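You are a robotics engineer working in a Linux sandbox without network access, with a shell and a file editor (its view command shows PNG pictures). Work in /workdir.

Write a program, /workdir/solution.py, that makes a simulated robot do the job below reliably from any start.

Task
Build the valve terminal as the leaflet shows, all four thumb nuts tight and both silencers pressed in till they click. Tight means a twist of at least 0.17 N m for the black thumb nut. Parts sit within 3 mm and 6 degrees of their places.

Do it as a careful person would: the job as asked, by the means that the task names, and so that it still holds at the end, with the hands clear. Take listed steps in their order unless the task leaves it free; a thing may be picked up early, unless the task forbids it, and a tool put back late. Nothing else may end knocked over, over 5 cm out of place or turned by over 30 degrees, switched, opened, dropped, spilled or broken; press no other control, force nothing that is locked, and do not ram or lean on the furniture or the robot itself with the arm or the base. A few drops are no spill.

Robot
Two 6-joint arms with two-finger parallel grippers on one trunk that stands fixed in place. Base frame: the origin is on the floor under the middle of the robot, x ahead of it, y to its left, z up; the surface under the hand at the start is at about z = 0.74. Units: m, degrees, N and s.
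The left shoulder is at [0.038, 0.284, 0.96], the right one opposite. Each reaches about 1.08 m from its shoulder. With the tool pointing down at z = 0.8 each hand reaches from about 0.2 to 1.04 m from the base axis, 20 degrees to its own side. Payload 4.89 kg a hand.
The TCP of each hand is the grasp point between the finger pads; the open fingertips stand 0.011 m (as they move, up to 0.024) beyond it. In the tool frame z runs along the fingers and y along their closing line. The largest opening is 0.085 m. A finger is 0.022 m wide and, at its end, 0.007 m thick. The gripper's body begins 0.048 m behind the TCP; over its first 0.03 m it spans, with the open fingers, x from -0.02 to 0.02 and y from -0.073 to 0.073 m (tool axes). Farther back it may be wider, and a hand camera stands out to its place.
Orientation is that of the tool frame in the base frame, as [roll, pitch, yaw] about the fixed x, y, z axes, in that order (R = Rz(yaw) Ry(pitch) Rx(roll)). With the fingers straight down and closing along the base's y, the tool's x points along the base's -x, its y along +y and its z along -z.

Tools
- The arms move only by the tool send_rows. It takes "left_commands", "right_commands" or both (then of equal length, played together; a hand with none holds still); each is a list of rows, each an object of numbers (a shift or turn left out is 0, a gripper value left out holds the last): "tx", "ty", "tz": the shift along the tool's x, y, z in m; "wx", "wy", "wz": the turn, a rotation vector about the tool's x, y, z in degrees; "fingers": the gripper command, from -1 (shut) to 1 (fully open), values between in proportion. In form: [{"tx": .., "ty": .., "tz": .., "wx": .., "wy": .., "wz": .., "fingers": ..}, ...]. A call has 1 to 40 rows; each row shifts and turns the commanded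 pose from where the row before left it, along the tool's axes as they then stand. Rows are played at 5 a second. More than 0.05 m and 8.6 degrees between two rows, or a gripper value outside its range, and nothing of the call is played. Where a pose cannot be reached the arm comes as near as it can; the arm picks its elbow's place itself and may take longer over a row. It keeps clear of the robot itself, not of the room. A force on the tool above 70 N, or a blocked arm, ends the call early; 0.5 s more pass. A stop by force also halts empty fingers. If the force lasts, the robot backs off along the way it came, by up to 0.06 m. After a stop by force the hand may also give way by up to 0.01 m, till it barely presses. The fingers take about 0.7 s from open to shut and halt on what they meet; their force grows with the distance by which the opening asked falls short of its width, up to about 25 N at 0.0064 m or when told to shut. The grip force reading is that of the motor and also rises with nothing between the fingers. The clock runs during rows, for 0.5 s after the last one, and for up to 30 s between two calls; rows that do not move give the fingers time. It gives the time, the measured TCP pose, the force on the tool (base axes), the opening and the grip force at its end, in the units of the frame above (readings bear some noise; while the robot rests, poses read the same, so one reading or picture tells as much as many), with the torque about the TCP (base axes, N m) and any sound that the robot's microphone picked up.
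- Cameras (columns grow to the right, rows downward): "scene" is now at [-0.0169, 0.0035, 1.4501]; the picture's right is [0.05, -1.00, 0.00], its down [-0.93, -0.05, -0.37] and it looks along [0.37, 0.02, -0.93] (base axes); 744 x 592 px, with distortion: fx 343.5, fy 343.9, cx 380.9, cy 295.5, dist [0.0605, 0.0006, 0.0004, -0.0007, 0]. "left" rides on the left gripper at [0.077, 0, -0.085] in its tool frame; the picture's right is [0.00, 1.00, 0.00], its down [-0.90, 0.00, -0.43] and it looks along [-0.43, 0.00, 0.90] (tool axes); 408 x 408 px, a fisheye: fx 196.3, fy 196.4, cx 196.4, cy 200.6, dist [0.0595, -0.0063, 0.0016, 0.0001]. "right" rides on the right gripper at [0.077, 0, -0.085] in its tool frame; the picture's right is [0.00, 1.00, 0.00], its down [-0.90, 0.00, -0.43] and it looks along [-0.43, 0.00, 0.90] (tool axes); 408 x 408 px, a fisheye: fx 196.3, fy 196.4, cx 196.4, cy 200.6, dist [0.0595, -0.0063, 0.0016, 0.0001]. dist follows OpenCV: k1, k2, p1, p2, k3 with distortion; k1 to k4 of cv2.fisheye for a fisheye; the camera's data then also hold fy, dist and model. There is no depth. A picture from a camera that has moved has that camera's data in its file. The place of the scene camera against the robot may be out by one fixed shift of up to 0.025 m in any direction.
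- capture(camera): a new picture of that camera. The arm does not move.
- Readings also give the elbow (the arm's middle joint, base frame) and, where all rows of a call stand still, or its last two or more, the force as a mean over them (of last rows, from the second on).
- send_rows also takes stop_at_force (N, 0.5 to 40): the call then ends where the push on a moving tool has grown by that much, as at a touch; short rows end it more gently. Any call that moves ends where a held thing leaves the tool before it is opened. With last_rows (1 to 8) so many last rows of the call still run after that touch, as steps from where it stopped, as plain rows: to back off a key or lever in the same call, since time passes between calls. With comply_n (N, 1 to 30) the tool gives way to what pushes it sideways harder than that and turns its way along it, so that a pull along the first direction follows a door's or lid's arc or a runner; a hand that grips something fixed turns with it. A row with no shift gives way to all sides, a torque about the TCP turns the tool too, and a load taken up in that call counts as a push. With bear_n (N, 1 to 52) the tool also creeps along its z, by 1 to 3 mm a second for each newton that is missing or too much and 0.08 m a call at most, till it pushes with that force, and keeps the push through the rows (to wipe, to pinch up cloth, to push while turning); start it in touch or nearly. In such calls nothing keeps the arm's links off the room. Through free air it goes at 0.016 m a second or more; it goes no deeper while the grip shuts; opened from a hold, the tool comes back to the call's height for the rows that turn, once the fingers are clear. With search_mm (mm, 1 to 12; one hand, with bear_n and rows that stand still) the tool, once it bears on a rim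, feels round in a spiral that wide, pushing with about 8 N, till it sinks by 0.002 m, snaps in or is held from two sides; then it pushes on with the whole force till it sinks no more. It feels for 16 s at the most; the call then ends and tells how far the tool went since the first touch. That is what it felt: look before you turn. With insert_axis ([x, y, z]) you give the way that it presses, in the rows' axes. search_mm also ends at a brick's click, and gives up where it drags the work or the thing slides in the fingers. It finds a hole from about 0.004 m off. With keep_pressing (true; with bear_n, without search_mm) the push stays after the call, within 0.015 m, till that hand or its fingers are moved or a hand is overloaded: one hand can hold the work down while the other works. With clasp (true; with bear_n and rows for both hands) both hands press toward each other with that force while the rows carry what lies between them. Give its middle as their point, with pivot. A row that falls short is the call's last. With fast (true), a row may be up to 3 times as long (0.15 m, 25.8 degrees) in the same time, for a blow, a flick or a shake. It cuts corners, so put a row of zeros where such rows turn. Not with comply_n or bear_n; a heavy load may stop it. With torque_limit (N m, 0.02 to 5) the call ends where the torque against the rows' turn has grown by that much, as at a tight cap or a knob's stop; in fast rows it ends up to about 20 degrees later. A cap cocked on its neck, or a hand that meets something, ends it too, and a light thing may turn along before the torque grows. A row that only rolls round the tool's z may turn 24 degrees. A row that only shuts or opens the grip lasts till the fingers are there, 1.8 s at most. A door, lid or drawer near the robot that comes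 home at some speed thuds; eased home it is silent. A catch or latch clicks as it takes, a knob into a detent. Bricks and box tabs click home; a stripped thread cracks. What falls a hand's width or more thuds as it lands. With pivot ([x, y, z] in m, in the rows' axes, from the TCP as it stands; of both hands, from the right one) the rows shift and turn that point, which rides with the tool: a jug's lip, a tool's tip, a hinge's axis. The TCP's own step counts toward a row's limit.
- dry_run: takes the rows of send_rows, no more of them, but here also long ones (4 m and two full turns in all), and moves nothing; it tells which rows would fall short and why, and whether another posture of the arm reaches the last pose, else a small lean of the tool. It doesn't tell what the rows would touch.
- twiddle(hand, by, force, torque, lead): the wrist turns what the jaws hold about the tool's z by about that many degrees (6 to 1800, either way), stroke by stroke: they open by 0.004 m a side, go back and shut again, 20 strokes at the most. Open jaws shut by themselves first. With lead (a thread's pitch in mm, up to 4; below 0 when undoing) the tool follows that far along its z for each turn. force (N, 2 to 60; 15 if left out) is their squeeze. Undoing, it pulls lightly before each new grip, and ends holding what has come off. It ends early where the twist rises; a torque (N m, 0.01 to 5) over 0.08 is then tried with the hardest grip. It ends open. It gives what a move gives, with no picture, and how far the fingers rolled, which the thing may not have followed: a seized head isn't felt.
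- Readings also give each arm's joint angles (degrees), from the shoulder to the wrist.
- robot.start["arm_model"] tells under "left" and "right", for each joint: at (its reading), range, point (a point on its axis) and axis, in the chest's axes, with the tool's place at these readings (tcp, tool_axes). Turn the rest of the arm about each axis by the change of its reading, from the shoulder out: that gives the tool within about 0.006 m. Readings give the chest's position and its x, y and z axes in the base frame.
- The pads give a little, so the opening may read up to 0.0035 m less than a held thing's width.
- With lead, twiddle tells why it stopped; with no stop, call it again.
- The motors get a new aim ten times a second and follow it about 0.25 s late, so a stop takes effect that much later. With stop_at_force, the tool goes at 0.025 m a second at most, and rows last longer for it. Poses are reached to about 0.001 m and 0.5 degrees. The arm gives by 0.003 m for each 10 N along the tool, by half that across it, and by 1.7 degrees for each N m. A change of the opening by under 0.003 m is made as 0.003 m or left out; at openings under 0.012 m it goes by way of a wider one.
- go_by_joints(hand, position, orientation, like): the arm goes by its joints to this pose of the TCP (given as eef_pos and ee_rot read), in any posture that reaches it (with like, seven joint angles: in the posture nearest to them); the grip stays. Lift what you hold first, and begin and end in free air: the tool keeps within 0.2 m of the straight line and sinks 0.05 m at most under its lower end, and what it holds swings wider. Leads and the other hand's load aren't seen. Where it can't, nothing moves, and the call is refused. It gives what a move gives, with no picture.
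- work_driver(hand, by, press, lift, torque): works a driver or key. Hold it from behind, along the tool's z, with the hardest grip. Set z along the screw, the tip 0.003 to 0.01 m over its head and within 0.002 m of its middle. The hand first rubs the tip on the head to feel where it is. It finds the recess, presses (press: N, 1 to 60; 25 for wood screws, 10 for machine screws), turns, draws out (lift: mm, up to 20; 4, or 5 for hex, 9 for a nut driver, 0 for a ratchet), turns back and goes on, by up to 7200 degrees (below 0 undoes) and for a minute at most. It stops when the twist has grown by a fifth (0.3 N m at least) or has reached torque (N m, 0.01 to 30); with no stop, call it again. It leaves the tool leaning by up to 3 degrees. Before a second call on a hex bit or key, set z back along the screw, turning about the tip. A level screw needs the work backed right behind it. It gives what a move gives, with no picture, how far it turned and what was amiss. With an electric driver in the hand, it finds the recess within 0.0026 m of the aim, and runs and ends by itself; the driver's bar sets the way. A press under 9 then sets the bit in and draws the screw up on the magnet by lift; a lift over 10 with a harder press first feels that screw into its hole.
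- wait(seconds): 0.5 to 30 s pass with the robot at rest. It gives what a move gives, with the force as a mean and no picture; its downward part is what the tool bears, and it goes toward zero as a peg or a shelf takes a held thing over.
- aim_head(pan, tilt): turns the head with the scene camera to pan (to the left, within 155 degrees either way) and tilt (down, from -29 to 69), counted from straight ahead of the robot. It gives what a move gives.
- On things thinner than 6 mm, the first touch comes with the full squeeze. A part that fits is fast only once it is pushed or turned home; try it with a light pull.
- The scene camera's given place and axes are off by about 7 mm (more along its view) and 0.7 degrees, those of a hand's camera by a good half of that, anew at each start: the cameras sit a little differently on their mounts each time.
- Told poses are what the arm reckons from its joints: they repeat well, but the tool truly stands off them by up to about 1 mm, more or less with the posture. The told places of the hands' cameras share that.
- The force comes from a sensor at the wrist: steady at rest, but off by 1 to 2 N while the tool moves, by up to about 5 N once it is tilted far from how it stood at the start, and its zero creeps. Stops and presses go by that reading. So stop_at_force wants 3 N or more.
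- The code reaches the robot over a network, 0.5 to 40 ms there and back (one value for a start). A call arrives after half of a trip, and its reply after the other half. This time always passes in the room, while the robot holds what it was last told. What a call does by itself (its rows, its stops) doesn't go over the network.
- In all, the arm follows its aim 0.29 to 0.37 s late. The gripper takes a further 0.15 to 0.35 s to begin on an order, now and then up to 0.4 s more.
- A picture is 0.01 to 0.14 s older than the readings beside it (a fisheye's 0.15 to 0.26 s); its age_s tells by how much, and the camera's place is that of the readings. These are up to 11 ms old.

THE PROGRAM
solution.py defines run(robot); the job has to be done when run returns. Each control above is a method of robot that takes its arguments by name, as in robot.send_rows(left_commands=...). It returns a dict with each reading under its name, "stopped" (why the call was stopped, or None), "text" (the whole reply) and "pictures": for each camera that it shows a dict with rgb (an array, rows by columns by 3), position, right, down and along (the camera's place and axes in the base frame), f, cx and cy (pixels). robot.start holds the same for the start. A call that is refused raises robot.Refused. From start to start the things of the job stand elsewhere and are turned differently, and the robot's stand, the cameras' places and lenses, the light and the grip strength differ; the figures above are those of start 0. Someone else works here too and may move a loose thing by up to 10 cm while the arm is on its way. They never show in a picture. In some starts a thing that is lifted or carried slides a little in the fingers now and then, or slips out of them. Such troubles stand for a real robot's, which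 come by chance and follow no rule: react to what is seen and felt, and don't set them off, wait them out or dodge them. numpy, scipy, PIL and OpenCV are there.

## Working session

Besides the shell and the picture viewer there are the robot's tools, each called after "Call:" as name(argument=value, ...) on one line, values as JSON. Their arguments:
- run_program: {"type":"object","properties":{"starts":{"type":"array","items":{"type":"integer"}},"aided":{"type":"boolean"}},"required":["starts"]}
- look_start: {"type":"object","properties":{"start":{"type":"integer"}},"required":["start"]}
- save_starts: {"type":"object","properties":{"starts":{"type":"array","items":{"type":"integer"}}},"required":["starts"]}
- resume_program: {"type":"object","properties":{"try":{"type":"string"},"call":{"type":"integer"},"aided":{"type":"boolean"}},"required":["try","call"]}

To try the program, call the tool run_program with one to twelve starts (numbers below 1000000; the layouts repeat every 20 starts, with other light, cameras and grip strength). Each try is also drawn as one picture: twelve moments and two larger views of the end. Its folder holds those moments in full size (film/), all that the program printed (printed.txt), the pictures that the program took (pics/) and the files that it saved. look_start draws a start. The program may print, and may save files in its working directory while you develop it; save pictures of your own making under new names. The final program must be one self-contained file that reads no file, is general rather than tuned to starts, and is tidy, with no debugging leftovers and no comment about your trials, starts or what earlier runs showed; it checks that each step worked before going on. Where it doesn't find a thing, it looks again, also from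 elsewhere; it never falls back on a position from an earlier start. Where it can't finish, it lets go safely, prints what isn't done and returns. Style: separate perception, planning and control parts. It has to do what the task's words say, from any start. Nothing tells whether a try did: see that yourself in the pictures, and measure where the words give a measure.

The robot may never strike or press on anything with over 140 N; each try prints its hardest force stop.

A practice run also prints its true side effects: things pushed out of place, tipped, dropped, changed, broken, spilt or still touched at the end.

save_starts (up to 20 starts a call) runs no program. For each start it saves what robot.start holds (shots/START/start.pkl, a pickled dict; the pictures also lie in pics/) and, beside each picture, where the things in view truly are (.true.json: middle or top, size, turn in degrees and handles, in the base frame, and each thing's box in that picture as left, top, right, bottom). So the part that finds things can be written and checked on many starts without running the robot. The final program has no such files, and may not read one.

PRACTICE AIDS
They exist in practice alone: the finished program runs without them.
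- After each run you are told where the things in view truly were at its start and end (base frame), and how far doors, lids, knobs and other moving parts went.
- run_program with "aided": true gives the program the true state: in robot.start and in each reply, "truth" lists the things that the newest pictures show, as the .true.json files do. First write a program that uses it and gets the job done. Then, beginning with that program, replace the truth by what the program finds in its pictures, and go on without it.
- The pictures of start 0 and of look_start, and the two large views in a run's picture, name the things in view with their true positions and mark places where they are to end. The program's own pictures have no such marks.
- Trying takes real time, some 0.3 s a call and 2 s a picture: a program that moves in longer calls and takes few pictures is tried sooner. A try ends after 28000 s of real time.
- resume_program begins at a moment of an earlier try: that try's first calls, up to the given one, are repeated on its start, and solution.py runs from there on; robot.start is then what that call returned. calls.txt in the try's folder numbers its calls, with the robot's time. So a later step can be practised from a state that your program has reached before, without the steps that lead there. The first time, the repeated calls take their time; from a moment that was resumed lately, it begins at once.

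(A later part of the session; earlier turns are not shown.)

```bash
cd /workdir/dev; cat src/m_grasps.py src/l_space.py
```

```text
STAND_OFF = 0.065
STEEPEST = 62
FINGER_ROOM = 0.0015
SPREAD_TO_TAKE, SPREAD_TO_LET_GO = 0.012, 0.008


@dataclass(eq=False)
class Grasp:
    """The tool's pose in a part's frame, and the directions that may point up when the part is set down so."""
    pose: np.ndarray
    width: float
    cost: float
    stands: list


@functools.lru_cache(maxsize=None)
def grasps_of(kind):
    part, grasps = Body(kind.shape, pose()), []
    for rank, (axis, width, point, depths) in enumerate(kind.pinches):
        for angle, side, depth in itertools.product(range(0, 360, 15), (1, -1), depths):
            along = spin(axis * angle) @ np.roll(axis, 1)
            tool = pose(np.array(point) * MM + along * (depth * MM - fingertip(width * MM)),
                        np.c_[np.cross(side * axis, along), side * axis, along])
            if Body(hand_shape(width + 3), tool).distance(part, MM) < 0:
                continue
            for yaw in range(0, 180, 30) if kind.round and not axis[2] else [0]:
                spun = turned(Z * yaw) @ tool
                hand = carry(spun, hand_shape(width).corners)
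                stands = [up for up in kind.stands if angle_between(-spun[:3, 2], np.array(up)) < STEEPEST
                          and (hand @ up).min() > (kind.shape.corners @ up).min() + FINGER_ROOM]
                grasps.append(Grasp(spun, width * MM, 0.3 * rank + 0.06 * (depths[0] - depth), stands))
    return grasps


@functools.lru_cache(maxsize=None)
def leads_to_slot(kind, grasp, moves):
    """Whether a part taken with this grasp may be mounted in so many moves, if nothing is in the way."""
    if moves == 1:
        return lean_of(grasp.pose) < kind.slot_lean
    return any(stands_ready(kind, up, moves - 1) for up in grasp.stands)


@functools.lru_cache(maxsize=None)
def stands_ready(kind, up, moves):
    return any(up in grasp.stands and leads_to_slot(kind, grasp, moves) for grasp in grasps_of(kind))


@dataclass(eq=False)
class Transfer:
    """One arm takes a part with a grasp and brings it to a pose: into its slot if final, else onto the mat."""
    arm: Arm
    grasp: Grasp
    target: np.ndarray
    final: bool


class Planner:
    """Finds ways to bring a part to a slot; it is set down and taken anew where it must be turned or handed on.

    Without a slot it finds ways to move the part to a free spot. Spots near the shunned points come last."""

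    TRIALS = 1500

    def __init__(self, bench, part, slot, penalties, shunned):
        self.bench, self.part, self.slot, self.penalties, self.shunned = bench, part, slot, penalties, shunned
        self.obstacles, self.trials = bench.obstacles(without=part), 0

    def can_grip(self, arm, tool, width, spread):
        """Whether the hand can go along its fingers to this pose, shut there, and rise, while trials are left."""
        self.trials += 1
        opened, shut = Space(arm, self.obstacles, width + spread), Space(arm, self.obstacles, width)
        return (self.trials < self.TRIALS
                and all(shut.room(shifted(tool, Z * height)) > FINGER_ROOM for height in (0, 0.02, 0.05, 0.09))
                and all(opened.room(backed(tool, distance)) > FINGER_ROOM for distance in (0, 0.02, 0.04, STAND_OFF)))

    def transfers(self):
        """First moves that lead to the slot, the best first. A tilted part is first put on level ground."""
        for moves in range(1 if self.slot and is_level(self.part, 4) else 2, 5):
            self.trials = 0
            yield from self.search(self.part.pose, moves)

    def search(self, frame, moves):
        kind, options = self.part.kind, []
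        for grasp in grasps_of(kind):
            tool = frame @ grasp.pose
            if lean_of(tool) < STEEPEST and leads_to_slot(kind, grasp, moves):
                leans = [lean_of(grasp.pose)] if moves == 1 else [
                    angle_between(-grasp.pose[:3, 2], np.array(up)) for up in self.stands(grasp, moves)]
                cost = grasp.cost + (min(leans) / 45) ** 3
                options += [(cost + arm.strain(tool) + penalty(tool), arm, grasp)
                            for arm, penalty in self.penalties.items()]
        options.sort(key=lambda option: option[0])
        options[:40] = sorted(options[:40], key=lambda option: option[0] + self.tightness(frame, option[2]))
        dead_ends = []
        for cost, arm, grasp in options:
            tool = frame @ grasp.pose
            if np.isinf(cost) or dead_ends.count(arm) >= 6:
                continue
            if not self.can_grip(arm, tool, grasp.width, SPREAD_TO_TAKE):
                continue
            if moves == 1:
                targets = self.seats(arm, grasp, tool)
            else:
                targets = (spot for up in self.stands(grasp, moves)
                           for spot in itertools.islice(self.spots(arm, grasp, tool, up), 4)
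                           if not self.slot or any(self.search(spot, moves - 1)))
            for target in itertools.islice(targets, 2):
                yield Transfer(arm, grasp, target, moves == 1)
            dead_ends.append(arm)

    def tightness(self, frame, grasp):
        """From 0 where the open fingers have room among the other loose parts, to 0.5 where they touch one."""
        hand = Body(hand_shape(round((grasp.width + SPREAD_TO_TAKE) / MM)), frame @ grasp.pose)
        others = [other for other in self.bench.loose if other is not self.part]
        return 0.5 - 0.1 * min([0.005] + [hand.distance(other, 0.005) for other in others]) / MM

    def stands(self, grasp, moves):
        return [up for up in grasp.stands if stands_ready(self.part.kind, up, moves - 1)]

    def reachable(self, arm, grasp, tool, frames):
        """Those of the part's poses at which the hand can let go of it, the easiest first."""
        effort = lambda frame: arm.strain(frame @ grasp.pose) + gap(tool, frame @ grasp.pose)[1] / 300
        return (frame for frame in sorted(frames, key=effort)
                if self.can_grip(arm, frame @ grasp.pose, grasp.width, SPREAD_TO_LET_GO))

    def seats(self, arm, grasp, tool):
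        yaws = range(0, 360, 15) if self.part.kind.round else [0]
        return self.reachable(arm, grasp, tool, [self.bench.seat(self.slot) @ turned(Z * yaw) for yaw in yaws])

    def free_points(self):
        """Points on the mat with room round them, the best first."""
        grid = itertools.product(np.arange(-0.34, 0.35, 0.04), np.arange(-0.1, 0.11, 0.04), [0])
        points = carry(self.bench.mat.pose, list(grid))
        things = [carry(body.pose, body.shape.skin) for body in self.obstacles[1:]]
        things = np.vstack([skin[skin[:, 2] > MAT_TOP + 0.003] for skin in things])
        room = np.array([np.linalg.norm((things - point)[:, :2], axis=1).min() for point in points])
        inside = [self.bench.manifold.clearance(point + Z * 0.01) < MM for point in points]
        cost = (0.15 * np.linalg.norm(points - self.part.middle, axis=1) - room.clip(0, 0.09)
                + 0.15 * np.linalg.norm(points[:, :2] - (0.5, 0), axis=1) + 0.4 * (0.42 - points[:, 0]).clip(0)
                + sum(0.05 * (np.linalg.norm((points - point)[:, :2], axis=1) < 0.07) for point in self.shunned))
        return [points[index] for index in np.argsort(cost) if room[index] > 0.035 and not inside[index]]

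    def spots(self, arm, grasp, tool, up):
        """Poses on the mat to set the part down in, with the direction up pointing upward."""
        kind, tried = self.part.kind, []
        for point in self.free_points:
            if self.trials >= self.TRIALS or any(np.linalg.norm(point - other) < 0.07 for other in tried):
                continue
            tried.append(point)
            parts = [lying(kind, np.array(up), yaw, point, MAT_TOP) for yaw in range(0, 360, 30)]
            frames = [part.pose for part in parts
                      if all(part.moved(Z * 0.012).distance(body, 0.02) > 0.01 for body in self.obstacles)]
            yield from itertools.islice(self.reachable(arm, grasp, tool, frames), 1)


def screwing_range(arm, obstacles, tool, width):
    """The widest range of yaws, from the highest down, through which an upright hand can roll at a place."""
    solution, spaces = arm.solve(tool), [Space(arm, obstacles, width + spread) for spread in (0, SPREAD_TO_LET_GO)]
    if not solution:
        return []
    free = lambda yaw: all(space.room(pointing_down(tool[:3, 3] + Z * height, yaw)) > 0.003
                           for space in spaces for height in (0, 0.03))
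    yaws = np.arange(144, -145, -6) - arm.side * solution[0][0]
    return max((list(run) for is_free, run in itertools.groupby(yaws, free) if is_free), key=len, default=[])

def glide(arm, start, goal, step=0.04, turn=8.0):
    """Poses in small steps from start to goal, rolling the way that the last joint allows."""
    def coordinates(tool):
        lean = swing(-Z, tool[:3, 2])
        yaw = heading((spin(-lean) @ tool[:3, :3] @ FINGERS_DOWN)[:, 0])
        solution = arm.solve(tool)
        if solution:
            rolled = arm.side * (solution[0][5] - solution[0][0])
            yaw = rolled + wrap(yaw - rolled)
        return np.r_[tool[:3, 3], lean, yaw]

    first = coordinates(start)
    change = coordinates(goal) - first
    angle = np.linalg.norm(change[3:6]) + abs(change[6])
    count = int(np.ceil(max(np.linalg.norm(change[:3]) / step, angle / turn, 0.5)))
    return [pose(c[:3], spin(c[3:6]) @ spin(Z * c[6]) @ FINGERS_DOWN)
            for c in first + change * np.arange(1, count + 1)[:, None] / count]


class Space:
    """Where a hand can go among the obstacles, with its opening and with its load (in the tool frame)."""

    ARM_RADIUS = 0.05
    TRAVEL_ROOM = 0.02

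    def __init__(self, arm, obstacles, width, load=None):
        self.arm, self.obstacles, self.load = arm, obstacles + arm.surroundings, load
        self.hand = hand_shape(round(width / MM))

    def room(self, tool, limit=0.01):
        """The smallest gap to an obstacle, at most limit; negative also where the arm does not reach."""
        solution = self.arm.solve(tool)
        if not solution or not self.arm.allows(solution[0]):
            return -1.0
        chain = solution[1][2:]
        links = np.vstack([np.linspace(a, b, 5) for a, b in zip(chain, chain[1:])])
        moving = [Body(self.hand, tool)] + ([Body(self.load.shape, tool @ self.load.pose)] if self.load else [])
        for obstacle in self.obstacles:
            near = obstacle.shape.distance(carry(inverse(obstacle.pose), links), limit + self.ARM_RADIUS)
            limit = min(limit, near - self.ARM_RADIUS, *(body.distance(obstacle, limit) for body in moving))
            if limit < -0.005:
                break
        return limit

    def passes(self, start, goal, room):
        """Whether the straight way keeps that much room, and the roll goes without a jump."""
        poses = [start] + glide(self.arm, start, goal, step=0.02)
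        if any(self.room(tool, room + MM) < room for tool in poses[1:]):
            return False
        rolls = [solution[0][5] for solution in map(self.arm.solve, poses) if solution]
        return np.all(abs(np.diff(rolls)) < 90)

    def route(self, start, goal):
        """The corners of a way up, across and down from start to goal; None if there is none."""
        leaving, arriving = (np.clip(self.room(end), 0, 0.01) - 0.003 for end in (start, goal))
        far = np.linalg.norm(goal[:2, 3] - start[:2, 3]) > 0.2
        lowest = max(min(start[2, 3], goal[2, 3]), TABLE_HEIGHT + 0.15 * far)
        for height in lowest + np.array([0, 0.02, 0.045, 0.08, 0.13, 0.2, 0.28]):
            up, over = raised(start, height), raised(goal, height)
            if not (self.passes(start, up, leaving) and self.passes(over, goal, arriving)):
                continue
            midway = glide(self.arm, up, over)
            midway = midway[len(midway) // 2]
            outward = unit((midway[:3, 3] - self.arm.base) * (1, 1, 0))
            for detour in (0, -0.08, 0.1, -0.16, 0.2):
                across = [up, shifted(midway, outward * detour), over] if detour else [up, over]
                if all(self.passes(a, b, self.TRAVEL_ROOM) for a, b in zip(across, across[1:])):
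                    return across + [goal]
        return None

    def viewpoints(self, start, target, distance, merit):
        """Free tool poses whose camera has the target in clear view, the best first.

        merit rates a tool pose and the direction from the target to the camera."""
        screens = [body for body in self.obstacles if body.clearance(target) > 0.004]
        options = []
        for yaw, lean, aside, farther in itertools.product(
                range(0, 360, 30), (0, 14, -14, 28, -28, -42), (0, 0.5, -0.5), (1, 1.25, 1.6)):
            tool = pointing_down((0, 0, 0), yaw, lean)
            sight = (tool @ CAMERA_MOUNT)[:3, :3] @ unit(np.array([aside, -0.42, 1]))
            tool[:3, 3] = target - sight * distance * farther - carry(tool, CAMERA_MOUNT[:3, 3])
            effort = gap(start, tool)[1] / 600 + abs(lean) / 200 + (farther - 1)
            options.append((effort - merit(tool, -sight), tool))
        for _, tool in sorted(options, key=lambda option: option[0]):
            eye = carry(tool, CAMERA_MOUNT[:3, 3])
            free = self.room(tool, 0.03) > self.TRAVEL_ROOM + 0.003
            if free and not any(body.hides(eye, target) for body in screens):
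                yield tool
```

```bash
cd /workdir/dev; cat src/q_job.py
```

```text
def spread_views(earlier, slant):
    """A merit for viewpoints: that far off the vertical, and away from the earlier directions."""
    return lambda tool, sight: (min([60] + [angle_between(sight, other) for other in earlier]) / 40
                                - abs(angle_between(sight, Z) - slant) / 40)


class Lookout:
    """Takes the hands where their cameras see what the bench needs to know. One hand works, the other is parked."""

    TRAVEL_WIDTH = 0.04

    def __init__(self, robot):
        self.robot, self.hands = robot, [Hand(robot, name) for name in HANDS]
        self.hand = self.bench = None
        self.sweeps = 0

    def use(self, arm):
        """Make the hand of that arm the working one; with None both are parked."""
        if self.hand and self.hand.arm is not arm:
            middle = pointing_down((0.45, 0.25 * self.hand.arm.side, 1.1))
            obstacles = self.bench.obstacles()
            if not self.hand.travel(self.hand.arm.park, obstacles) and not (
                    self.hand.travel(middle, obstacles) and self.hand.travel(self.hand.arm.park, obstacles)):
                raise Setback("there is no way to park the arm")
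        self.hand = next((hand for hand in self.hands if hand.arm is arm), None)
        return self.hand

    def take_stock(self):
        for hand in self.hands:
            hand.move(raised(hand.aim, 1.15), hand.arm.park)
            hand.set_opening(self.TRAVEL_WIDTH)
        self.look_over_table()
        for hand in self.hands:
            self.use(hand.arm)
            self.calibrate_camera()
        self.sweep()

    def look_over_table(self):
        for pan, tilt in ((0, 55), (0, 65), (25, 55), (-25, 55), (0, 40)):
            self.robot.aim_head(pan=pan, tilt=tilt)
            data = self.robot.capture(camera="scene")["pictures"]["scene"]
            axes = Rotation.from_matrix(np.c_[data["right"], data["down"], data["along"]]).as_matrix()
            picture = Picture(data["rgb"], Camera(data, pose()), pose(data["position"], axes))
            mat = find_mat(picture)
            if mat:
                self.bench = Bench(picture, mat)
                return
        raise Setback("the work mat is nowhere to be seen")

    def look(self, target, distance, merit, more_obstacles=()):
        """A list with one picture of the target from the best viewpoint; empty if none can be reached."""
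        obstacles = self.bench.obstacles() + list(more_obstacles)
        failed = []
        for tool in self.hand.space(obstacles).viewpoints(self.hand.aim, target, distance, merit):
            if any(alike(tool, other, 0.06, 45) for other in failed):
                continue
            if self.hand.travel(tool, obstacles):
                return [self.hand.picture()]
            failed.append(tool)
            if len(failed) == 12:
                break
        return []

    def look_round(self, target, distance, count, slant=25, earlier=()):
        """The earlier pictures and so many more of the target, each from another side."""
        pictures = list(earlier)
        for _ in range(count):
            merit = spread_views([unit(p.eye - target) for p in pictures], slant)
            new = self.look(target, distance, merit)
            if not new and len(pictures) < 2 and not self.hand.load:
                self.use(next(hand.arm for hand in self.hands if hand is not self.hand))
                new = self.look(target, distance, merit)
            pictures += new
        if len(pictures) < 2:
            raise Setback("the camera cannot get to where it should look from")
        return pictures

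    def calibrate_camera(self):
        """Learn how the working hand's camera sits on its mount, and where the manifold stands."""
        bench = self.bench
        doubt = [bench.leaflet.moved(-bench.mat.pose[:3, 1] * 0.05)]

        def rolled(yaw):
            wanted = pointing_down(0 * Z, yaw * self.hand.arm.side)
            return lambda tool, sight: sight[2] - gap(tool, wanted)[1] / 60

        for distance in (0.28, 0.36, 0.24):
            pictures = self.look(bench.manifold.middle, distance, rolled(0), doubt)
            if not pictures:
                continue
            bench.manifold = orient_manifold(bench.manifold, pictures)
            middle = carry(bench.manifold.pose, (-0.026, 0, 0))
            for yaw in (-100, -10, 80):
                pictures += self.look(middle, 0.17, rolled(yaw), doubt)
            pictures += self.look(middle, 0.2, lambda tool, sight: -angle_between(sight, Z - 0.6 * X) / 30, doubt)
            self.hand.camera.mount = CAMERA_MOUNT
            if calibrate(bench.manifold, pictures, []) > 0.42:
                bench.refine_furniture(pictures)
                return
            bench.manifold = find_manifold(pictures, bench.mat, bench.leaflet)
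        raise Setback("the manifold cannot be made out")

    def sweep(self):
        """Look over the whole work area, each time from other places."""
        across, rows, slant = (((0, 0.21, 0.42), (-0.1, 0.12), 0), ((0.08, 0.28, 0.48), (-0.14, 0.02, 0.22), 25),
                               ((-0.05, 0.14, 0.35, 0.5), (-0.08, 0.1, 0.3), 35))[self.sweeps % 3]
        self.sweeps += 1
        pictures = []
        for hand in sorted(self.hands, key=lambda hand: hand is not self.hand):
            self.use(hand.arm)
            for number, y in enumerate(rows):
                for x in across[::(-1) ** number]:
                    target = carry(self.bench.mat.pose, (-hand.arm.side * x, y, 0))
                    pictures += self.look(target, 0.27, lambda tool, sight: -abs(angle_between(sight, Z) - slant) / 30
                                          - gap(tool, pointing_down(0 * Z))[1] / (100 + 10 * slant))
        self.bench.refine_furniture(pictures)
        self.bench.update_parts(pictures)

    def search_near(self, point):
        """Look for parts round a point, and make sure of the manifold if that is in view."""
        target = np.r_[point[:2], max(MAT_TOP, self.bench.terrain.height(point)) + 0.02]
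        pictures = self.look_round(target, 0.24, 3)
        if np.linalg.norm(self.bench.manifold.middle - target) < 0.2 and not self.bench.track_manifold(pictures):
            self.bench.regain_manifold(pictures)
        self.bench.update_parts(pictures, target)

    def examine(self, part):
        """The part as close pictures show it, and those pictures."""
        point, pictures = part.middle, []
        for slant in (25, 38):
            pictures = self.look_round(point, 0.17, 2, slant, pictures)
            self.bench.update_parts(pictures, point, [part])
            found = [other for other in self.bench.loose
                     if other.kind is part.kind and np.linalg.norm(other.middle - point) < 0.02]
            if found and found[0].pose[2, 2] > 0.998 and not self.bench.terrain.uneven(point):
                break
        if not found:
            raise Setback(f"the {part.kind.name} is no longer where it was seen")
        return found[0], pictures


def next_probe(touches):
    """The likeliest offset of a hole, given the offsets tried and their touches' heights over its rim.

    A low touch was in the hole's chamfer."""
    offsets = np.array(list(itertools.product(np.arange(-10, 11), np.arange(-10, 11), [0]))) * 0.5 * MM
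    odds, rim = np.exp(-0.5 * np.sum(offsets ** 2, axis=1) / 0.0015 ** 2), max([0] + [height for _, height in touches])
    for offset, height in touches:
        away = np.linalg.norm(offsets - offset, axis=1)
        odds[away < 0.6 * MM] *= 1e-4
        odds[away <= 1.7 * MM] *= 10 if height < rim - 1.5 * MM else 0.5
    return offsets[odds.argmax()]


class Fitter:
    """Builds the terminal, step by step as the leaflet lists them."""

    ATTEMPTS = 20
    CLEAR_OF_STUDS = 0.095
    PITCH = MM
    FIRM_TWIST, LEAST_TWIST = 0.27, 0.21  # N m; a tight thumb nut takes 0.17
    WIGGLES = ((0, 0), (0, 0), (3, 0), (0, 1.3), (0, -1.3), (-3, 0), (6, 0), (0, 2.6), (0, -2.6))

    def __init__(self, robot):
        self.robot, self.lookout = robot, Lookout(robot)
        self.done, self.failed_grasps, self.spots_used, self.last_handled = [], [], [], None

    @property
    def bench(self):
        return self.lookout.bench

    @property
    def hand(self):
        return self.lookout.hand

    def build(self):
        self.lookout.take_stock()
        for slot in LEAFLET_STEPS:
            self.complete(slot)
            self.done.append(slot)

    def complete(self, slot):
        fasten = {THUMB_NUT: self.tighten, MUFFLER: self.press_home}.get(slot.kind, lambda slot: None)
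        self.lookout.sweeps, self.spots_used = 1, []
        for _ in range(self.ATTEMPTS):
            try:
                self.put_aside()
                if slot not in self.bench.filled:
                    self.advance(slot)
                if slot in self.bench.filled:
                    return fasten(slot)
            except (Setback, self.robot.Refused) as reason:
                print(f"{slot.name}: {reason}")
                self.get_clear()
        raise Setback(f"the {slot.name} could not be fitted")

    def get_clear(self):
        """Lift the hand off the work. A part that has slipped but still hangs in the fingers is first let down."""
        hand = self.hand
        with contextlib.suppress(Setback):
            if hand:
                hand.rest()
            if hand and hand.grips_something and not hand.load:
                hand.feel(shifted(hand.aim, Z * (TABLE_HEIGHT - hand.aim[2, 3])), 0.004)
                hand.set_opening(min(hand.width + SPREAD_TO_TAKE, 0.085))
                hand.withdraw()
            if hand and hand.aim[2, 3] < TABLE_HEIGHT + 0.2:
                hand.feel(shifted(hand.aim, Z * 0.05), 0.005, 10)

    def planner(self, part, slot):
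        def penalty(hand):
            return lambda tool: 0.5 * (hand is not self.hand) + 1.5 * sum(
                alike(tool, failed, 0.008, 20) for failed in self.failed_grasps)
        return Planner(self.bench, part, slot, {hand.arm: penalty(hand) for hand in self.lookout.hands},
                       self.spots_used)

    def choose_part(self, slot):
        """A loose part for the slot. If one is missing, it is looked for first."""
        if self.bench.spares(slot.kind)[1] and self.last_handled is not None:
            point, self.last_handled = self.last_handled, None
            self.lookout.search_near(point)
        while not self.bench.spares(slot.kind)[0]:
            if self.lookout.sweeps > 3:
                raise Setback(f"no {slot.kind.name} can be found")
            self.lookout.sweep()
        seat = self.bench.seat(slot)[:3, 3]
        return min(self.bench.spares(slot.kind)[0], key=lambda part: np.linalg.norm(part.middle - seat))

    def advance(self, slot):
        """Make one move toward filling the slot. If there is no way, the part that is most in the way is moved."""
        part = self.choose_part(slot)
        if not self.transfer(part, slot):
            hindrance = self.bench.hindrance(part, slot)
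            if not (hindrance and self.transfer(hindrance, None)):
                raise Setback(f"there is no way to take the {part.kind.name}")

    def transfer(self, part, slot):
        """Bring a part to the slot, or put it where it can be taken better. Tells whether there was a way."""
        first = next(self.planner(part, slot).transfers(), None)
        self.lookout.use(first.arm if first else min((hand.arm for hand in self.lookout.hands),
                                                     key=lambda arm: np.linalg.norm(arm.base - part.middle)))
        self.last_handled = part.middle
        part, pictures = self.lookout.examine(part)
        transfer = self.approach(part, slot)
        if not transfer:
            return False
        self.take(part, transfer.grasp, pictures)
        if not self.carry_over(transfer.target, self.CLEAR_OF_STUDS - slot.place[2] * MM if transfer.final else 0.03):
            raise Setback(f"there is no way to carry the {part.kind.name}")
        if transfer.final:
            self.mount(slot, inverse(self.bench.seat(slot)) @ transfer.target)
        else:
            self.set_down(transfer.target)
        return True

    def approach(self, part, slot):
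        """Bring a hand before the part, for the best transfer that the robot can carry out; None if there is none."""
        for transfer in self.planner(part, slot).transfers():
            hand, grip = self.lookout.use(transfer.arm), transfer.grasp.pose
            start, end = part.pose @ grip, transfer.target @ grip
            if (hand.reaches(backed(start, STAND_OFF), start, shifted(start, Z * 0.1))
                    and hand.reaches(shifted(end, Z * 0.1), end, backed(end, STAND_OFF))
                    and hand.travel(backed(start, STAND_OFF), self.bench.obstacles())):
                return transfer
        return None

    def take(self, part, grasp, pictures):
        hand, opening = self.hand, grasp.width + SPREAD_TO_TAKE
        hand.set_opening(opening)
        if not self.bench.confirm(part, pictures + [hand.picture()]):
            raise Setback(f"the {part.kind.name} has moved")
        tool = part.pose @ grasp.pose
        hand.move(backed(tool, STAND_OFF - 0.005))
        if not hand.feel(tool, 0.005, 5):
            hand.move(tool)
        arrived = alike(hand.tool, tool, 0.003, 2)
        if arrived:
            hand.set_opening(0)
        if not (arrived and hand.holds(grasp.width)):
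            self.failed_grasps += [tool, tool @ turned(Z * 180)]
            hand.set_opening(opening)
            hand.withdraw()
            raise Setback(f"the fingers did not get round the {part.kind.name}")
        self.bench.loose.remove(part)
        off = (inverse(tool) @ hand.tool)[:3, 3] * (1, 0, 1)
        hand.load = Load(part.shape, inverse(grasp.pose @ pose(off)), part.kind, part.quality, grasp)
        space = hand.space(self.bench.obstacles())
        lifts = [shifted(hand.aim, Z * height) for height in (0.03, 0.05, 0.07, 0.09)]
        if hand.feel(next((lift for lift in lifts if space.room(lift) > 0.005), lifts[-1]), 0.005, 12):
            hand.let_go(opening)
            hand.withdraw()
            raise Setback(f"the {part.kind.name} is caught on something")

    def carry_over(self, frame, height):
        """Carry the load to that height above a pose of its own. Tells whether there was a way."""
        try:
            return self.hand.travel(shifted(frame @ inverse(self.hand.load.pose), Z * height), self.bench.obstacles())
        finally:
            self.last_handled = self.hand.tool[:3, 3]

    def set_down(self, frame):
        """Lower the load toward a pose of its own till it rests on something, and let go."""
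        hand, load = self.hand, self.hand.load
        tool = frame @ inverse(load.pose)
        if not hand.feel(shifted(tool, Z * 0.006), 0.003):
            hand.feel(shifted(tool, -Z * 0.008))
        self.bench.loose.append(Part(load.shape, hand.tool @ load.pose, load.kind, load.quality))
        self.spots_used.append(frame[:3, 3])
        hand.let_go(load.grasp.width + SPREAD_TO_LET_GO)
        hand.withdraw()

    def put_aside(self):
        """Set down on the mat what the working hand still holds."""
        if not (self.hand and self.hand.load):
            return
        hand, load = self.hand, self.hand.load
        planner = self.planner(Part(load.shape, hand.aim @ load.pose, load.kind), None)
        for up in sorted(load.grasp.stands, key=lambda up: -(planner.part.pose[2, :3] @ up)):
            for frame in itertools.islice(planner.spots(hand.arm, load.grasp, hand.aim, up), 8):
                if hand.reaches(frame @ load.grasp.pose) and self.carry_over(frame, 0.03):
                    return self.set_down(frame)
        self.set_down(shifted(planner.part.pose, Z * (TABLE_HEIGHT - planner.part.middle[2])))

    def sight_slot(self):
        """Measure the manifold, and the load if there is one, in a new picture."""
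        hand, picture, held = self.hand, self.hand.picture(), []
        if hand.load:
            hand.load.pose = measure_load(hand.load, picture)
            held = [Body(hand.load.shape, picture.carrier @ hand.load.pose)]
        if not self.bench.track_manifold([picture], held):
            self.bench.regain_manifold(self.lookout.look_round(self.bench.manifold.middle, 0.27, 2))
            raise Setback("the manifold was not where it had been")
        return picture

    def mount(self, slot, spun):
        """Put the load on its stud or into its port, spun as planned if it is round."""
        hand, load = self.hand, self.hand.load
        seated = lambda: self.bench.seat(slot) @ spun @ inverse(load.pose)
        self.sight_slot()
        hand.move(raised(seated(), hand.aim[2, 3]))
        if hand.feel(shifted(seated(), Z * (slot.entry + 0.01)), 0.005):
            raise Setback("something stands over the slot")
        self.sight_slot()
        hand.snaps = 0
        self.slide_home(slot, self.find_entry(slot, seated()))
        if lean_of(hand.aim) > 10 and not hand.is_hemmed_in():
            raise Setback(f"the {slot.kind.name} went down beside its place")
        hand.let_go(load.grasp.width + SPREAD_TO_LET_GO)
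        hand.withdraw()
        picture = self.sight_slot()
        if not slot.rest:
            distance, angle = self.bench.misfit(slot, [picture])
            if distance > 0.005 or angle > 5:
                raise Setback(f"the {slot.kind.name} does not sit at its place")
        self.bench.filled[slot], self.last_handled = slot.rest, None

    def find_entry(self, slot, seated):
        """Probe till the load goes over its stud or into its port. Gives the tool's pose for its place below."""
        hand, touches = self.hand, []
        while len(touches) < 24:
            offset = next_probe(touches)
            tool = shifted(seated, offset)
            above = shifted(tool, Z * (slot.entry + 0.004))
            hand.move(raised(hand.aim, above[2, 3]), above)
            hand.feel(shifted(tool, Z * (slot.entry - 0.005)), force=5)
            height = (hand.tool - tool)[2, 3] - slot.entry
            if height < -0.003:
                return tool
            touches.append((offset, height))
        hand.move(shifted(hand.aim, Z * 0.02))
        raise Setback(f"the {slot.kind.name} does not go on")

    def slide_home(self, slot, tool):
        """Lower the load till it rests. If it lands too high it is tipped and swung a little, at last drawn off."""
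        hand = self.hand
        for tip, yaw in self.WIGGLES:
            height = (hand.aim - tool)[2, 3]
            pivot = self.bench.manifold.pose @ pose(slot.foot + Z * min(slot.entry - height, 0.03))
            wiggled = pivot @ turned((tip, 0, yaw)) @ inverse(pivot) @ tool
            if tip or yaw:
                hand.move(shifted(wiggled, Z * (height + 0.003)))
            if not (height > 0.02 and hand.feel(shifted(wiggled, Z * 0.018), 0.004, 10)
                    or hand.feel(shifted(wiggled, Z * (slot.rest - 0.005)), force=5 if slot.rest else 8)):
                hand.move(shifted(tool, Z * (slot.entry + 0.015)))
                raise Setback(f"the {slot.kind.name} comes to rest on nothing")
            if (hand.tool - wiggled)[2, 3] < slot.rest + min(0.006, (slot.entry - slot.rest) / 2):
                return
        if not hand.feel(shifted(tool, Z * (slot.entry + 0.015)), 0.004, 15):
            raise Setback(f"the {slot.kind.name} does not slide down")

    def go_over(self, slot, choose):
        """Bring a hand above a slot. choose gives for an arm a tool pose there, or None."""
        for hand in sorted(self.lookout.hands, key=lambda hand: hand is not self.hand):
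            tool = choose(hand.arm)
            if tool is not None and self.lookout.use(hand.arm).travel(backed(tool, STAND_OFF), self.bench.obstacles()):
                return hand
        raise Setback(f"no hand gets to the {slot.name}")

    def tighten(self, slot):
        """Run a thumb nut down with a light grip, stroke by stroke, and tighten it with a firm one."""
        bench, grasp = self.bench, max(grasps_of(THUMB_NUT), key=lambda grasp: -grasp.cost - lean_of(grasp.pose))
        place = lambda: (bench.seat(slot, 1.5 * MM) @ grasp.pose)[:3, 3]
        around = [body for body in bench.obstacles() if gap(body.pose, bench.seat(slot, bench.filled[slot]))[0] > 1e-6]
        ranges = {hand.arm: screwing_range(hand.arm, around, pointing_down(place()), grasp.width)
                  for hand in self.lookout.hands}
        hand = self.go_over(slot, lambda arm: pointing_down(place(), ranges[arm][0]) if len(ranges[arm]) > 8 else None)
        yaws, opening = ranges[hand.arm], grasp.width + SPREAD_TO_LET_GO
        hand.set_opening(opening)
        self.sight_slot()
        start, stroke = pointing_down(place(), yaws[0]), yaws[0] - yaws[-1]
        hand.move(backed(start, STAND_OFF - 0.005))
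        try:
            if hand.feel(start, 0.005, 5):
                raise Setback("the fingers did not get round the thumb nut")
            self.screw(slot, start, stroke, grasp.width)
        finally:
            hand.let_go(opening)
            hand.withdraw()
        bench.filled[slot] = 0.0

    def screw(self, slot, start, stroke, width):
        """The nut is tight when two strokes with the firm grip have ended at the torque limit."""
        hand, turns, snug, stops, limit = self.hand, 0.0, False, 0, self.FIRM_TWIST
        for _ in range(int(2.5 * slot.rest / self.PITCH * 360 / stroke)):
            hand.move(start)
            hand.set_opening(0 if snug else width - 0.0035)
            if not hand.holds(width):
                del self.bench.filled[slot]
                raise Setback("the thumb nut is not on its stud")
            if snug:
                angle, resisted = hand.roll(min(stroke, 120), per_row=4, torque_limit=limit)
                stops += resisted
                limit = self.FIRM_TWIST if resisted else max(self.LEAST_TWIST, limit - 0.03)
                if stops == 2:
                    return
            else:
                angle, resisted = hand.roll(stroke, advance=self.PITCH * stroke / 360, torque_limit=0.1)
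            turns += angle / 360
            snug = resisted or stops > 0 or turns > slot.rest / self.PITCH + 0.7
            hand.set_opening(width + SPREAD_TO_LET_GO)
            hand.roll(-angle)
        raise Setback("the thumb nut does not get tight")

    def press_home(self, slot):
        """Press a silencer in with the tips of the shut fingers till it clicks."""
        bench, snaps = self.bench, self.hand.snaps
        place = lambda: carry(bench.seat(slot), Z * (SILENCER.high[2] + fingertip(0)))

        def choose(arm):
            space, tools = Space(arm, bench.obstacles(), 0), [pointing_down(place(), yaw) for yaw in range(0, 360, 30)]
            return min((tool for tool in tools if space.room(shifted(tool, Z * 0.008)) > 0.003), default=None,
                       key=lambda tool: arm.strain(tool) + gap(tool, self.hand.aim)[1] / 300)

        hand = self.go_over(slot, choose)
        hand.set_opening(0)
        self.sight_slot()
        tool, hand.snaps = pose(place(), hand.aim[:3, :3]), snaps
        hand.move(shifted(tool, Z * 0.012))
        there = hand.feel(shifted(tool, -Z * 0.004))
        for force in (20, 28, 36):
            if there and not hand.snaps:
                hand.bear(force)
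        height = (hand.tool - tool)[2, 3]
        hand.withdraw()
        hand.set_opening(Lookout.TRAVEL_WIDTH)
        if not there:
            del bench.filled[slot]
            raise Setback("the silencer is not in its port")
        if not hand.snaps and height > slot.rest / 2:
            raise Setback("the silencer did not click")
        bench.filled[slot] = 0.0

    def finish(self):
        """Put down what is still held, take the hands away, and tell what is not done."""
        for step in (self.put_aside, lambda: self.lookout.use(None)):
            try:
                step()
            except (Setback, self.robot.Refused) as reason:
                print(reason)
        missing = [slot.name for slot in LEAFLET_STEPS if slot not in self.done]
        print("Not done: " + ", ".join(missing) if missing else "The valve terminal is built.")


def run(robot):
    fitter = Fitter(robot)
    try:
        fitter.build()
    except (Setback, robot.Refused) as reason:
        print(f"Stopping: {reason}")
    finally:
        fitter.finish()
```

```bash
cd /workdir/dev; cat src/g_bench.py src/p_hand.py src/k_arm.py
```

```text
class Bench:
    """What is known of the things on the table."""

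    MANIFOLD_SLACK = np.array([0.002, 0.002, 1e-6, 1e-3, 1e-3, 0.7])

    def __init__(self, picture, mat):
        self.mat = mat
        self.leaflet = find_leaflet(picture, mat)
        self.manifold = find_manifold([picture], mat, self.leaflet)
        self.loose = []
        self.filled = {}  # for each slot with a part in it, how high that stands above its place

    def seat(self, slot, height=0.0):
        return self.manifold.pose @ pose(np.array(slot.place) * MM + Z * height)

    @property
    def mounted(self):
        return [Body(slot.kind.shape, self.seat(slot, height)) for slot, height in self.filled.items()]

    @property
    def assembly(self):
        """The manifold and the parts on it as one body."""
        solids = [solid.moved(np.array(slot.place) * MM + Z * height)
                  for slot, height in self.filled.items() for solid in slot.kind.shape.solids]
        return Body(Shape(*MANIFOLD.solids, *solids), self.manifold.pose)

    @property
    def terrain(self):
        return Terrain(self.mat, [self.manifold, *self.mounted])

    def obstacles(self, without=None):
        return [Body(TABLE, self.mat.pose), self.mat, self.leaflet, self.manifold, *self.mounted,
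                *(part for part in self.loose if part is not without)]

    def spares(self, kind):
        """The loose parts of a kind, and how many more there must be somewhere."""
        needed = sum(slot.kind is kind and slot not in self.filled for slot in LEAFLET_STEPS)
        parts = sorted((part for part in self.loose if part.kind is kind), key=lambda part: -part.quality)[:needed]
        return parts, needed - len(parts)

    def hindrance(self, part, slot):
        """The other loose part that comes nearest to this one or to its slot; None if all keep away."""
        wanted = (part, Body(part.shape, self.seat(slot)))
        gaps = {other: min(other.distance(body, 0.06) for body in wanted) for other in self.loose
                if np.linalg.norm(other.middle - part.middle) > 0.012}
        return min((other for other in gaps if gaps[other] < 0.06), key=gaps.get, default=None)

    def survey(self, pictures):
        """A survey of the pictures in which all that is not loose is accounted for."""
        survey = Survey(pictures)
        survey.confine(self.mat)
        for body in (self.mat, self.leaflet, self.manifold, *self.mounted):
            survey.explain(body, grow=3)
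        return survey

    def refine_furniture(self, pictures):
        survey = Survey(pictures)
        self.mat = survey.adjust(self.mat, SLIDE / 2, 4)
        survey.confine(self.mat)
        survey.explain(self.manifold)
        self.leaflet = survey.adjust(self.leaflet, SLIDE / 2, 3)

    def track_manifold(self, pictures, others=()):
        """Follow the manifold in close pictures, by its own edges if they show. Tells whether it was found."""
        for trial, screens, share in ((replace(self.manifold), self.mounted, 0.37), (self.assembly, [], 0.28)):
            if fit_edges(trial, pictures, [*screens, *others], self.MANIFOLD_SLACK, reach=3) > share:
                self.manifold.pose = trial.pose
                return True
        return False

    def regain_manifold(self, pictures):
        """Look for the manifold all round its place, as it may have been moved."""
        steps, known = np.arange(-0.12, 0.13, 0.03), self.assembly
        found = Survey(pictures).place(grid_of(known.shape, known.pose, steps, steps, (-25, 0, 25)), SLIDE)
        fit_edges(found, pictures, [], 3 * self.MANIFOLD_SLACK, reach=6)
        self.manifold.pose = best_by_edges([known, found], pictures, [], self.MANIFOLD_SLACK).pose

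    def update_parts(self, pictures, near=None, hints=()):
        """Drop the parts that are gone, add new ones, and measure anew what lies at the point near."""
        survey = self.survey(pictures)

        def remains(part):
            if near is not None and np.linalg.norm(part.middle - near) < 0.02:
                return False
            views = [view for view in survey.views(part.middle, 4) if angle_between(view.eye - part.middle, Z) < 55
                     and not any(body.hides(view.eye, part.middle) for body in self.obstacles(without=part))]
            return len(views) < 2 or survey.quality(part, views) > -0.4

        self.loose = [part for part in self.loose if remains(part)]
        for part in self.loose:
            survey.explain(part)
        for part in find_parts(survey, self.terrain, [self.manifold, *self.mounted, *self.loose], near, hints):
            if all(part.distance(other, MM) > -0.004 for other in self.mounted):
                self.loose = [other for other in self.loose if part.distance(other, MM) > -0.004] + [part]

    def confirm(self, part, pictures):
        """Whether the last of the pictures still shows the part at its place; if so, that is refined."""
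        if self.survey(pictures[-1:]).quality(part, pictures[-1:]) < 0.15:
            return False
        tilt = 0.05 if is_level(part) else 2
        others = [self.manifold, *self.mounted, *(other for other in self.loose if other is not part)]
        fit_edges(part, pictures, others, [0.002, 0.002, 0.001, tilt, tilt, 2], reach=3)
        return True

    def misfit(self, slot, pictures):
        """By what distance and angle the pictures show a part off its place in a slot."""
        guesses = [Body(slot.kind.shape, self.seat(slot, height)) for height in np.arange(0, slot.entry, 0.003)]
        part = best_by_edges(guesses, pictures, [self.manifold, *self.mounted], [0.001, 0.001, 0.001, 0.5, 0.5, 3])
        return gap(part.pose, self.seat(slot)) if Survey(pictures).quality(part, pictures) > 0.1 else (np.inf, 0)


def best_by_edges(guesses, pictures, others, slack, axes=np.eye(3)):
    """The guess that fits the edges best; a later one has to be clearly better than an earlier one."""
    best, most = None, -1
    for guess in guesses:
        share = fit_edges(guess, pictures, others, slack, axes, reach=2)
        if share > most + 0.06:
            best, most = guess, share
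    return best


def measure_load(load, picture):
    """The pose of a held part in the tool frame. It may have slid down between the pads, and tipped a little."""
    tool = picture.carrier
    held, closing = Body(load.shape, tool @ load.pose), tool[:3, 1]
    across = unit(np.cross(closing, Z))
    up = np.cross(across, closing)
    guesses = [replace(held)] + [held.moved(-up * drop, closing * tip)
                                 for tip in (0, -2.5, 2.5) for drop in np.arange(0.002, 0.013, 0.002)]
    fit = best_by_edges(guesses, [picture], [], [2e-4, 5e-5, 0.002, 0.05, 1, 0.05], np.c_[across, closing, up])
    return inverse(tool) @ fit.pose if np.linalg.norm(fit.middle - held.middle) > 0.0018 else load.pose


# =====================================================================================
# Control
# =====================================================================================

class Setback(Exception):
    """A step did not work out as planned."""


@dataclass(eq=False)
class Load(Part):
    """A held part; its pose is in the tool frame."""
    grasp: Grasp = None


class Hand:
    """One arm with its gripper and camera. Its aim is the pose that the arm was last told to take."""

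    def __init__(self, robot, name):
        self.robot, self.name, self.reply = robot, name, robot.start
        self.arm = Arm(robot.start["arm_model"][name], np.array(robot.start["chest position"]))
        self.aim, self.load, self.camera, self.snaps = self.tool, None, None, 0

    def reading(self, key):
        return self.reply[f"{self.name}_{key}"]

    @property
    def tool(self):
        rotation = Rotation.from_euler("xyz", self.reading("ee_rot"), degrees=True)
        return pose(self.reading("eef_pos"), rotation.as_matrix())

    @property
    def width(self):
        return self.load.grasp.width if self.load else self.reading("width")

    def holds(self, width):
        return -0.0045 < self.reading("width") - width < 0.0025 and self.reading("grasp_force") > 2

    @property
    def grips_something(self):
        return self.reading("width") > 0.004 and self.reading("grasp_force") > 10

    def space(self, obstacles):
        return Space(self.arm, obstacles, self.width, self.load)

    def rows(self, poses):
        steps = [inverse(a) @ b for a, b in zip([self.aim, *poses], poses)]
        return [dict(zip(("tx", "ty", "tz", "wx", "wy", "wz"), np.r_[step[:3, 3], spin_of(step[:3, :3])].tolist()))
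                for step in steps]

    def path(self, corners, step=0.04, turn=8.0, pause=1):
        poses = []
        for start, corner in zip([self.aim, *corners], corners):
            if not alike(start, corner, 1e-5, 0.01):
                poses += glide(self.arm, start, corner, step, turn) + [corner] * pause
        return poses or [self.aim]

    def send(self, rows, **options):
        """Play rows. Tells whether the robot stopped them early."""
        self.reply = self.robot.send_rows(**{f"{self.name}_commands": rows}, **options)
        self.snaps += "heard: snap" in self.reply["text"]
        if self.load and not self.holds(self.load.grasp.width):
            name, self.aim, self.load = self.load.kind.name, self.tool, None
            raise Setback(f"the {name} slipped out of the fingers")
        return bool(self.reply["stopped"])

    def play(self, poses, **options):
        for first in range(0, len(poses), 40):
            batch = poses[first:first + 40]
            stopped = self.send(self.rows(batch), **options)
            self.aim = batch[-1]
            if stopped or not alike(self.aim, self.tool, 0.02, 10):
                return True
        return False

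    def rest(self):
        """Wait till the arm stands still."""
        for _ in range(5):
            before = self.tool
            self.reply = self.robot.wait(seconds=0.5)
            if alike(before, self.tool, 0.0003, 0.15):
                return

    def reaches(self, *corners):
        """Whether the robot can follow a way without meeting itself."""
        rows = self.rows(self.path(corners, step=0.1, turn=25, pause=0))
        return len(rows) <= 40 and "every row" in self.robot.dry_run(**{f"{self.name}_commands": rows})["text"]

    def move(self, *corners):
        """Go through free air, and make sure of having arrived."""
        for way in (corners, corners[-1:], corners[-1:]):
            stopped = self.play(self.path(way, pause=2))
            if stopped or gap(self.aim, self.tool)[0] > MM:
                self.rest()
            distance, angle = gap(self.aim, self.tool)
            if not stopped and distance < 1.2 * MM and angle < 0.7:
                error = inverse(self.aim) @ self.tool
                self.aim = self.aim @ pose(0.3 * error[:3, 3], spin(0.3 * spin_of(error[:3, :3])))
                return
            self.aim = self.tool
            if stopped:
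                break
        if stopped or distance > 3 * MM:
            raise Setback("the arm did not get where it was sent")

    def travel(self, goal, obstacles):
        """Go round the obstacles to a pose. Tells whether there was a way."""
        route = self.space(obstacles).route(self.aim, goal)
        if not route or not self.reaches(*route):
            return False
        self.move(*route)
        return True

    def feel(self, goal, step=MM, force=4):
        """Go straight toward a pose till something is touched. Tells whether that happened."""
        way = unit(goal[:3, 3] - self.aim[:3, 3])
        touched = self.play(self.path([goal], step), stop_at_force=force)
        if touched:
            self.aim = shifted(goal, way * ((self.tool - goal)[:3, 3] @ way))
        return touched

    def is_hemmed_in(self):
        """Whether something holds the load from both sides, across the fingers' closing line."""
        middle, across = self.aim, unit(np.cross(self.aim[:3, 1], Z))
        touches = [self.feel(shifted(middle, across * reach)) for reach in (0.006, -0.006)]
        self.move(middle)
        return all(touches)

    def roll(self, angle, per_row=24, advance=0.0, **options):
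        """Turn about the fingers' axis, clockwise from above if positive.

        Gives the angle turned, and whether the torque limit ended the turn."""
        count, before = int(np.ceil(abs(angle) / per_row)) or 1, self.reading("joint angles")[-1]
        stopped = self.send([{"wz": float(angle / count), "tz": float(advance / count)}] * count + [{}] * 2, **options)
        resisted = stopped and "torque grew" in self.reply["text"]
        if stopped:
            self.rest()
        self.aim = self.tool if stopped else self.aim @ pose(Z * advance, spin(Z * angle))
        return abs(self.reading("joint angles")[-1] - before), resisted

    def bear(self, force):
        self.send([{}] * 5, bear_n=force)
        self.aim = shifted(self.aim, Z * (self.tool - self.aim)[2, 3])

    def set_opening(self, width):
        self.send([{"fingers": float(2 * width / 0.085 - 1)}])

    def let_go(self, width):
        self.load = None
        self.set_opening(width)

    def withdraw(self, distance=STAND_OFF):
        self.move(backed(self.aim, distance))

    def picture(self):
        self.rest()
        data = self.robot.capture(camera=self.name)["pictures"][self.name]
        self.camera = self.camera or Camera(data, CAMERA_MOUNT)
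        return Picture(data["rgb"], self.camera, self.tool, hand_shape(round(self.width / MM)))


# =====================================================================================
# Planning
# =====================================================================================

class Arm:
    """Kinematics of one arm in its elbow-up posture."""

    def __init__(self, model, chest):
        points, axes = np.array(model["point"]) + chest, np.array(model["axis"])
        self.side = -axes[0][2]
        self.base = points[0]
        self.range = np.delete(np.array(model["range"]), 2, axis=0)
        across = axes[1]
        in_plane = lambda v: np.linalg.norm(np.cross(v, across))
        self.upper = in_plane(points[3] - points[1])
        self.fore = in_plane(points[4] - points[3])
        tcp, along = np.array(model["tcp"]) + chest, np.array(model["tool_axes"])[2]
        self.tool = (tcp - points[5]) @ along
        wrist = tcp - self.tool * along
        self.link = (wrist - points[5]) @ axes[5] * self.side
        self.offset = (wrist - self.base) @ across
        self.park = pointing_down((0.38, 0.36 * self.side, 1.42))
        mirrored = lambda point: pose(point * (1, -1, 1))
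        self.surroundings = [Body(ARM_COLUMN, pose(self.base)), Body(ARM_COLUMN, mirrored(self.base)),
                             Body(UPPER_ARM, mirrored(self.solve(self.park)[1][0])),
                             Body(PARKED_ARM, mirrored(self.park[:3, 3]))]

    def allows(self, joints):
        """Whether the joints keep clear of their ends, and the elbow is neither straight nor folded."""
        return np.all((joints > self.range[:, 0] + 5) & (joints < self.range[:, 1] - 5)) and 14 < joints[2] < 149

    def strain(self, tool):
        """How awkward a tool pose is: about 0 for an easy one, infinite where it is out of reach."""
        solution = self.solve(tool)
        if not solution or not self.allows(solution[0]):
            return np.inf
        inward, _, elbow, _, _, roll = solution[0]
        return ((lean_of(tool) / 45) ** 3 + abs(roll) / 400 + max(0, inward - 35) / 50
                + max(0, elbow - 130, 45 - elbow) / 25)

    def solve(self, tool):
        """Joint angles and the chain of joint centres for a tool pose; None if out of reach."""
        along = tool[:3, 2]
        wrist = tool[:3, 3] - self.tool * along
        reach = wrist - self.base
        radius = np.hypot(*reach[:2])
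        if radius < abs(self.offset) + 0.02:
            return None
        pan = np.arctan2(reach[1], reach[0]) - np.arcsin(self.offset / radius)
        out, across = np.array([np.cos(pan), np.sin(pan), 0]), np.array([-np.sin(pan), np.cos(pan), 0])
        link = unit(np.cross(along, across))
        target = reach - self.link * link
        r, h = target @ out, target[2]
        bend = (r * r + h * h - self.upper ** 2 - self.fore ** 2) / (2 * self.upper * self.fore)
        if abs(bend) > 1:
            return None
        elbow = np.arccos(bend)
        lift = np.arctan2(r, h) - np.arctan2(self.fore * np.sin(elbow), self.upper + self.fore * bend)
        pitch = np.arctan2(-link[2], link @ out)
        roll = np.arctan2(tool[:3, 1] @ link, -tool[:3, 0] @ link)
        joints = np.degrees([-self.side * pan, lift, elbow, lift + elbow - pitch,
                             np.arccos(-self.side * (along @ across)), -self.side * roll])
        shoulder = self.base + self.offset * across
        knee = self.upper * (np.sin(lift) * out + np.cos(lift) * Z)
        chain = np.array([shoulder, shoulder + knee, self.base + knee,
                          self.base + r * out + h * Z, self.base + target, wrist])
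        return joints, chain
```

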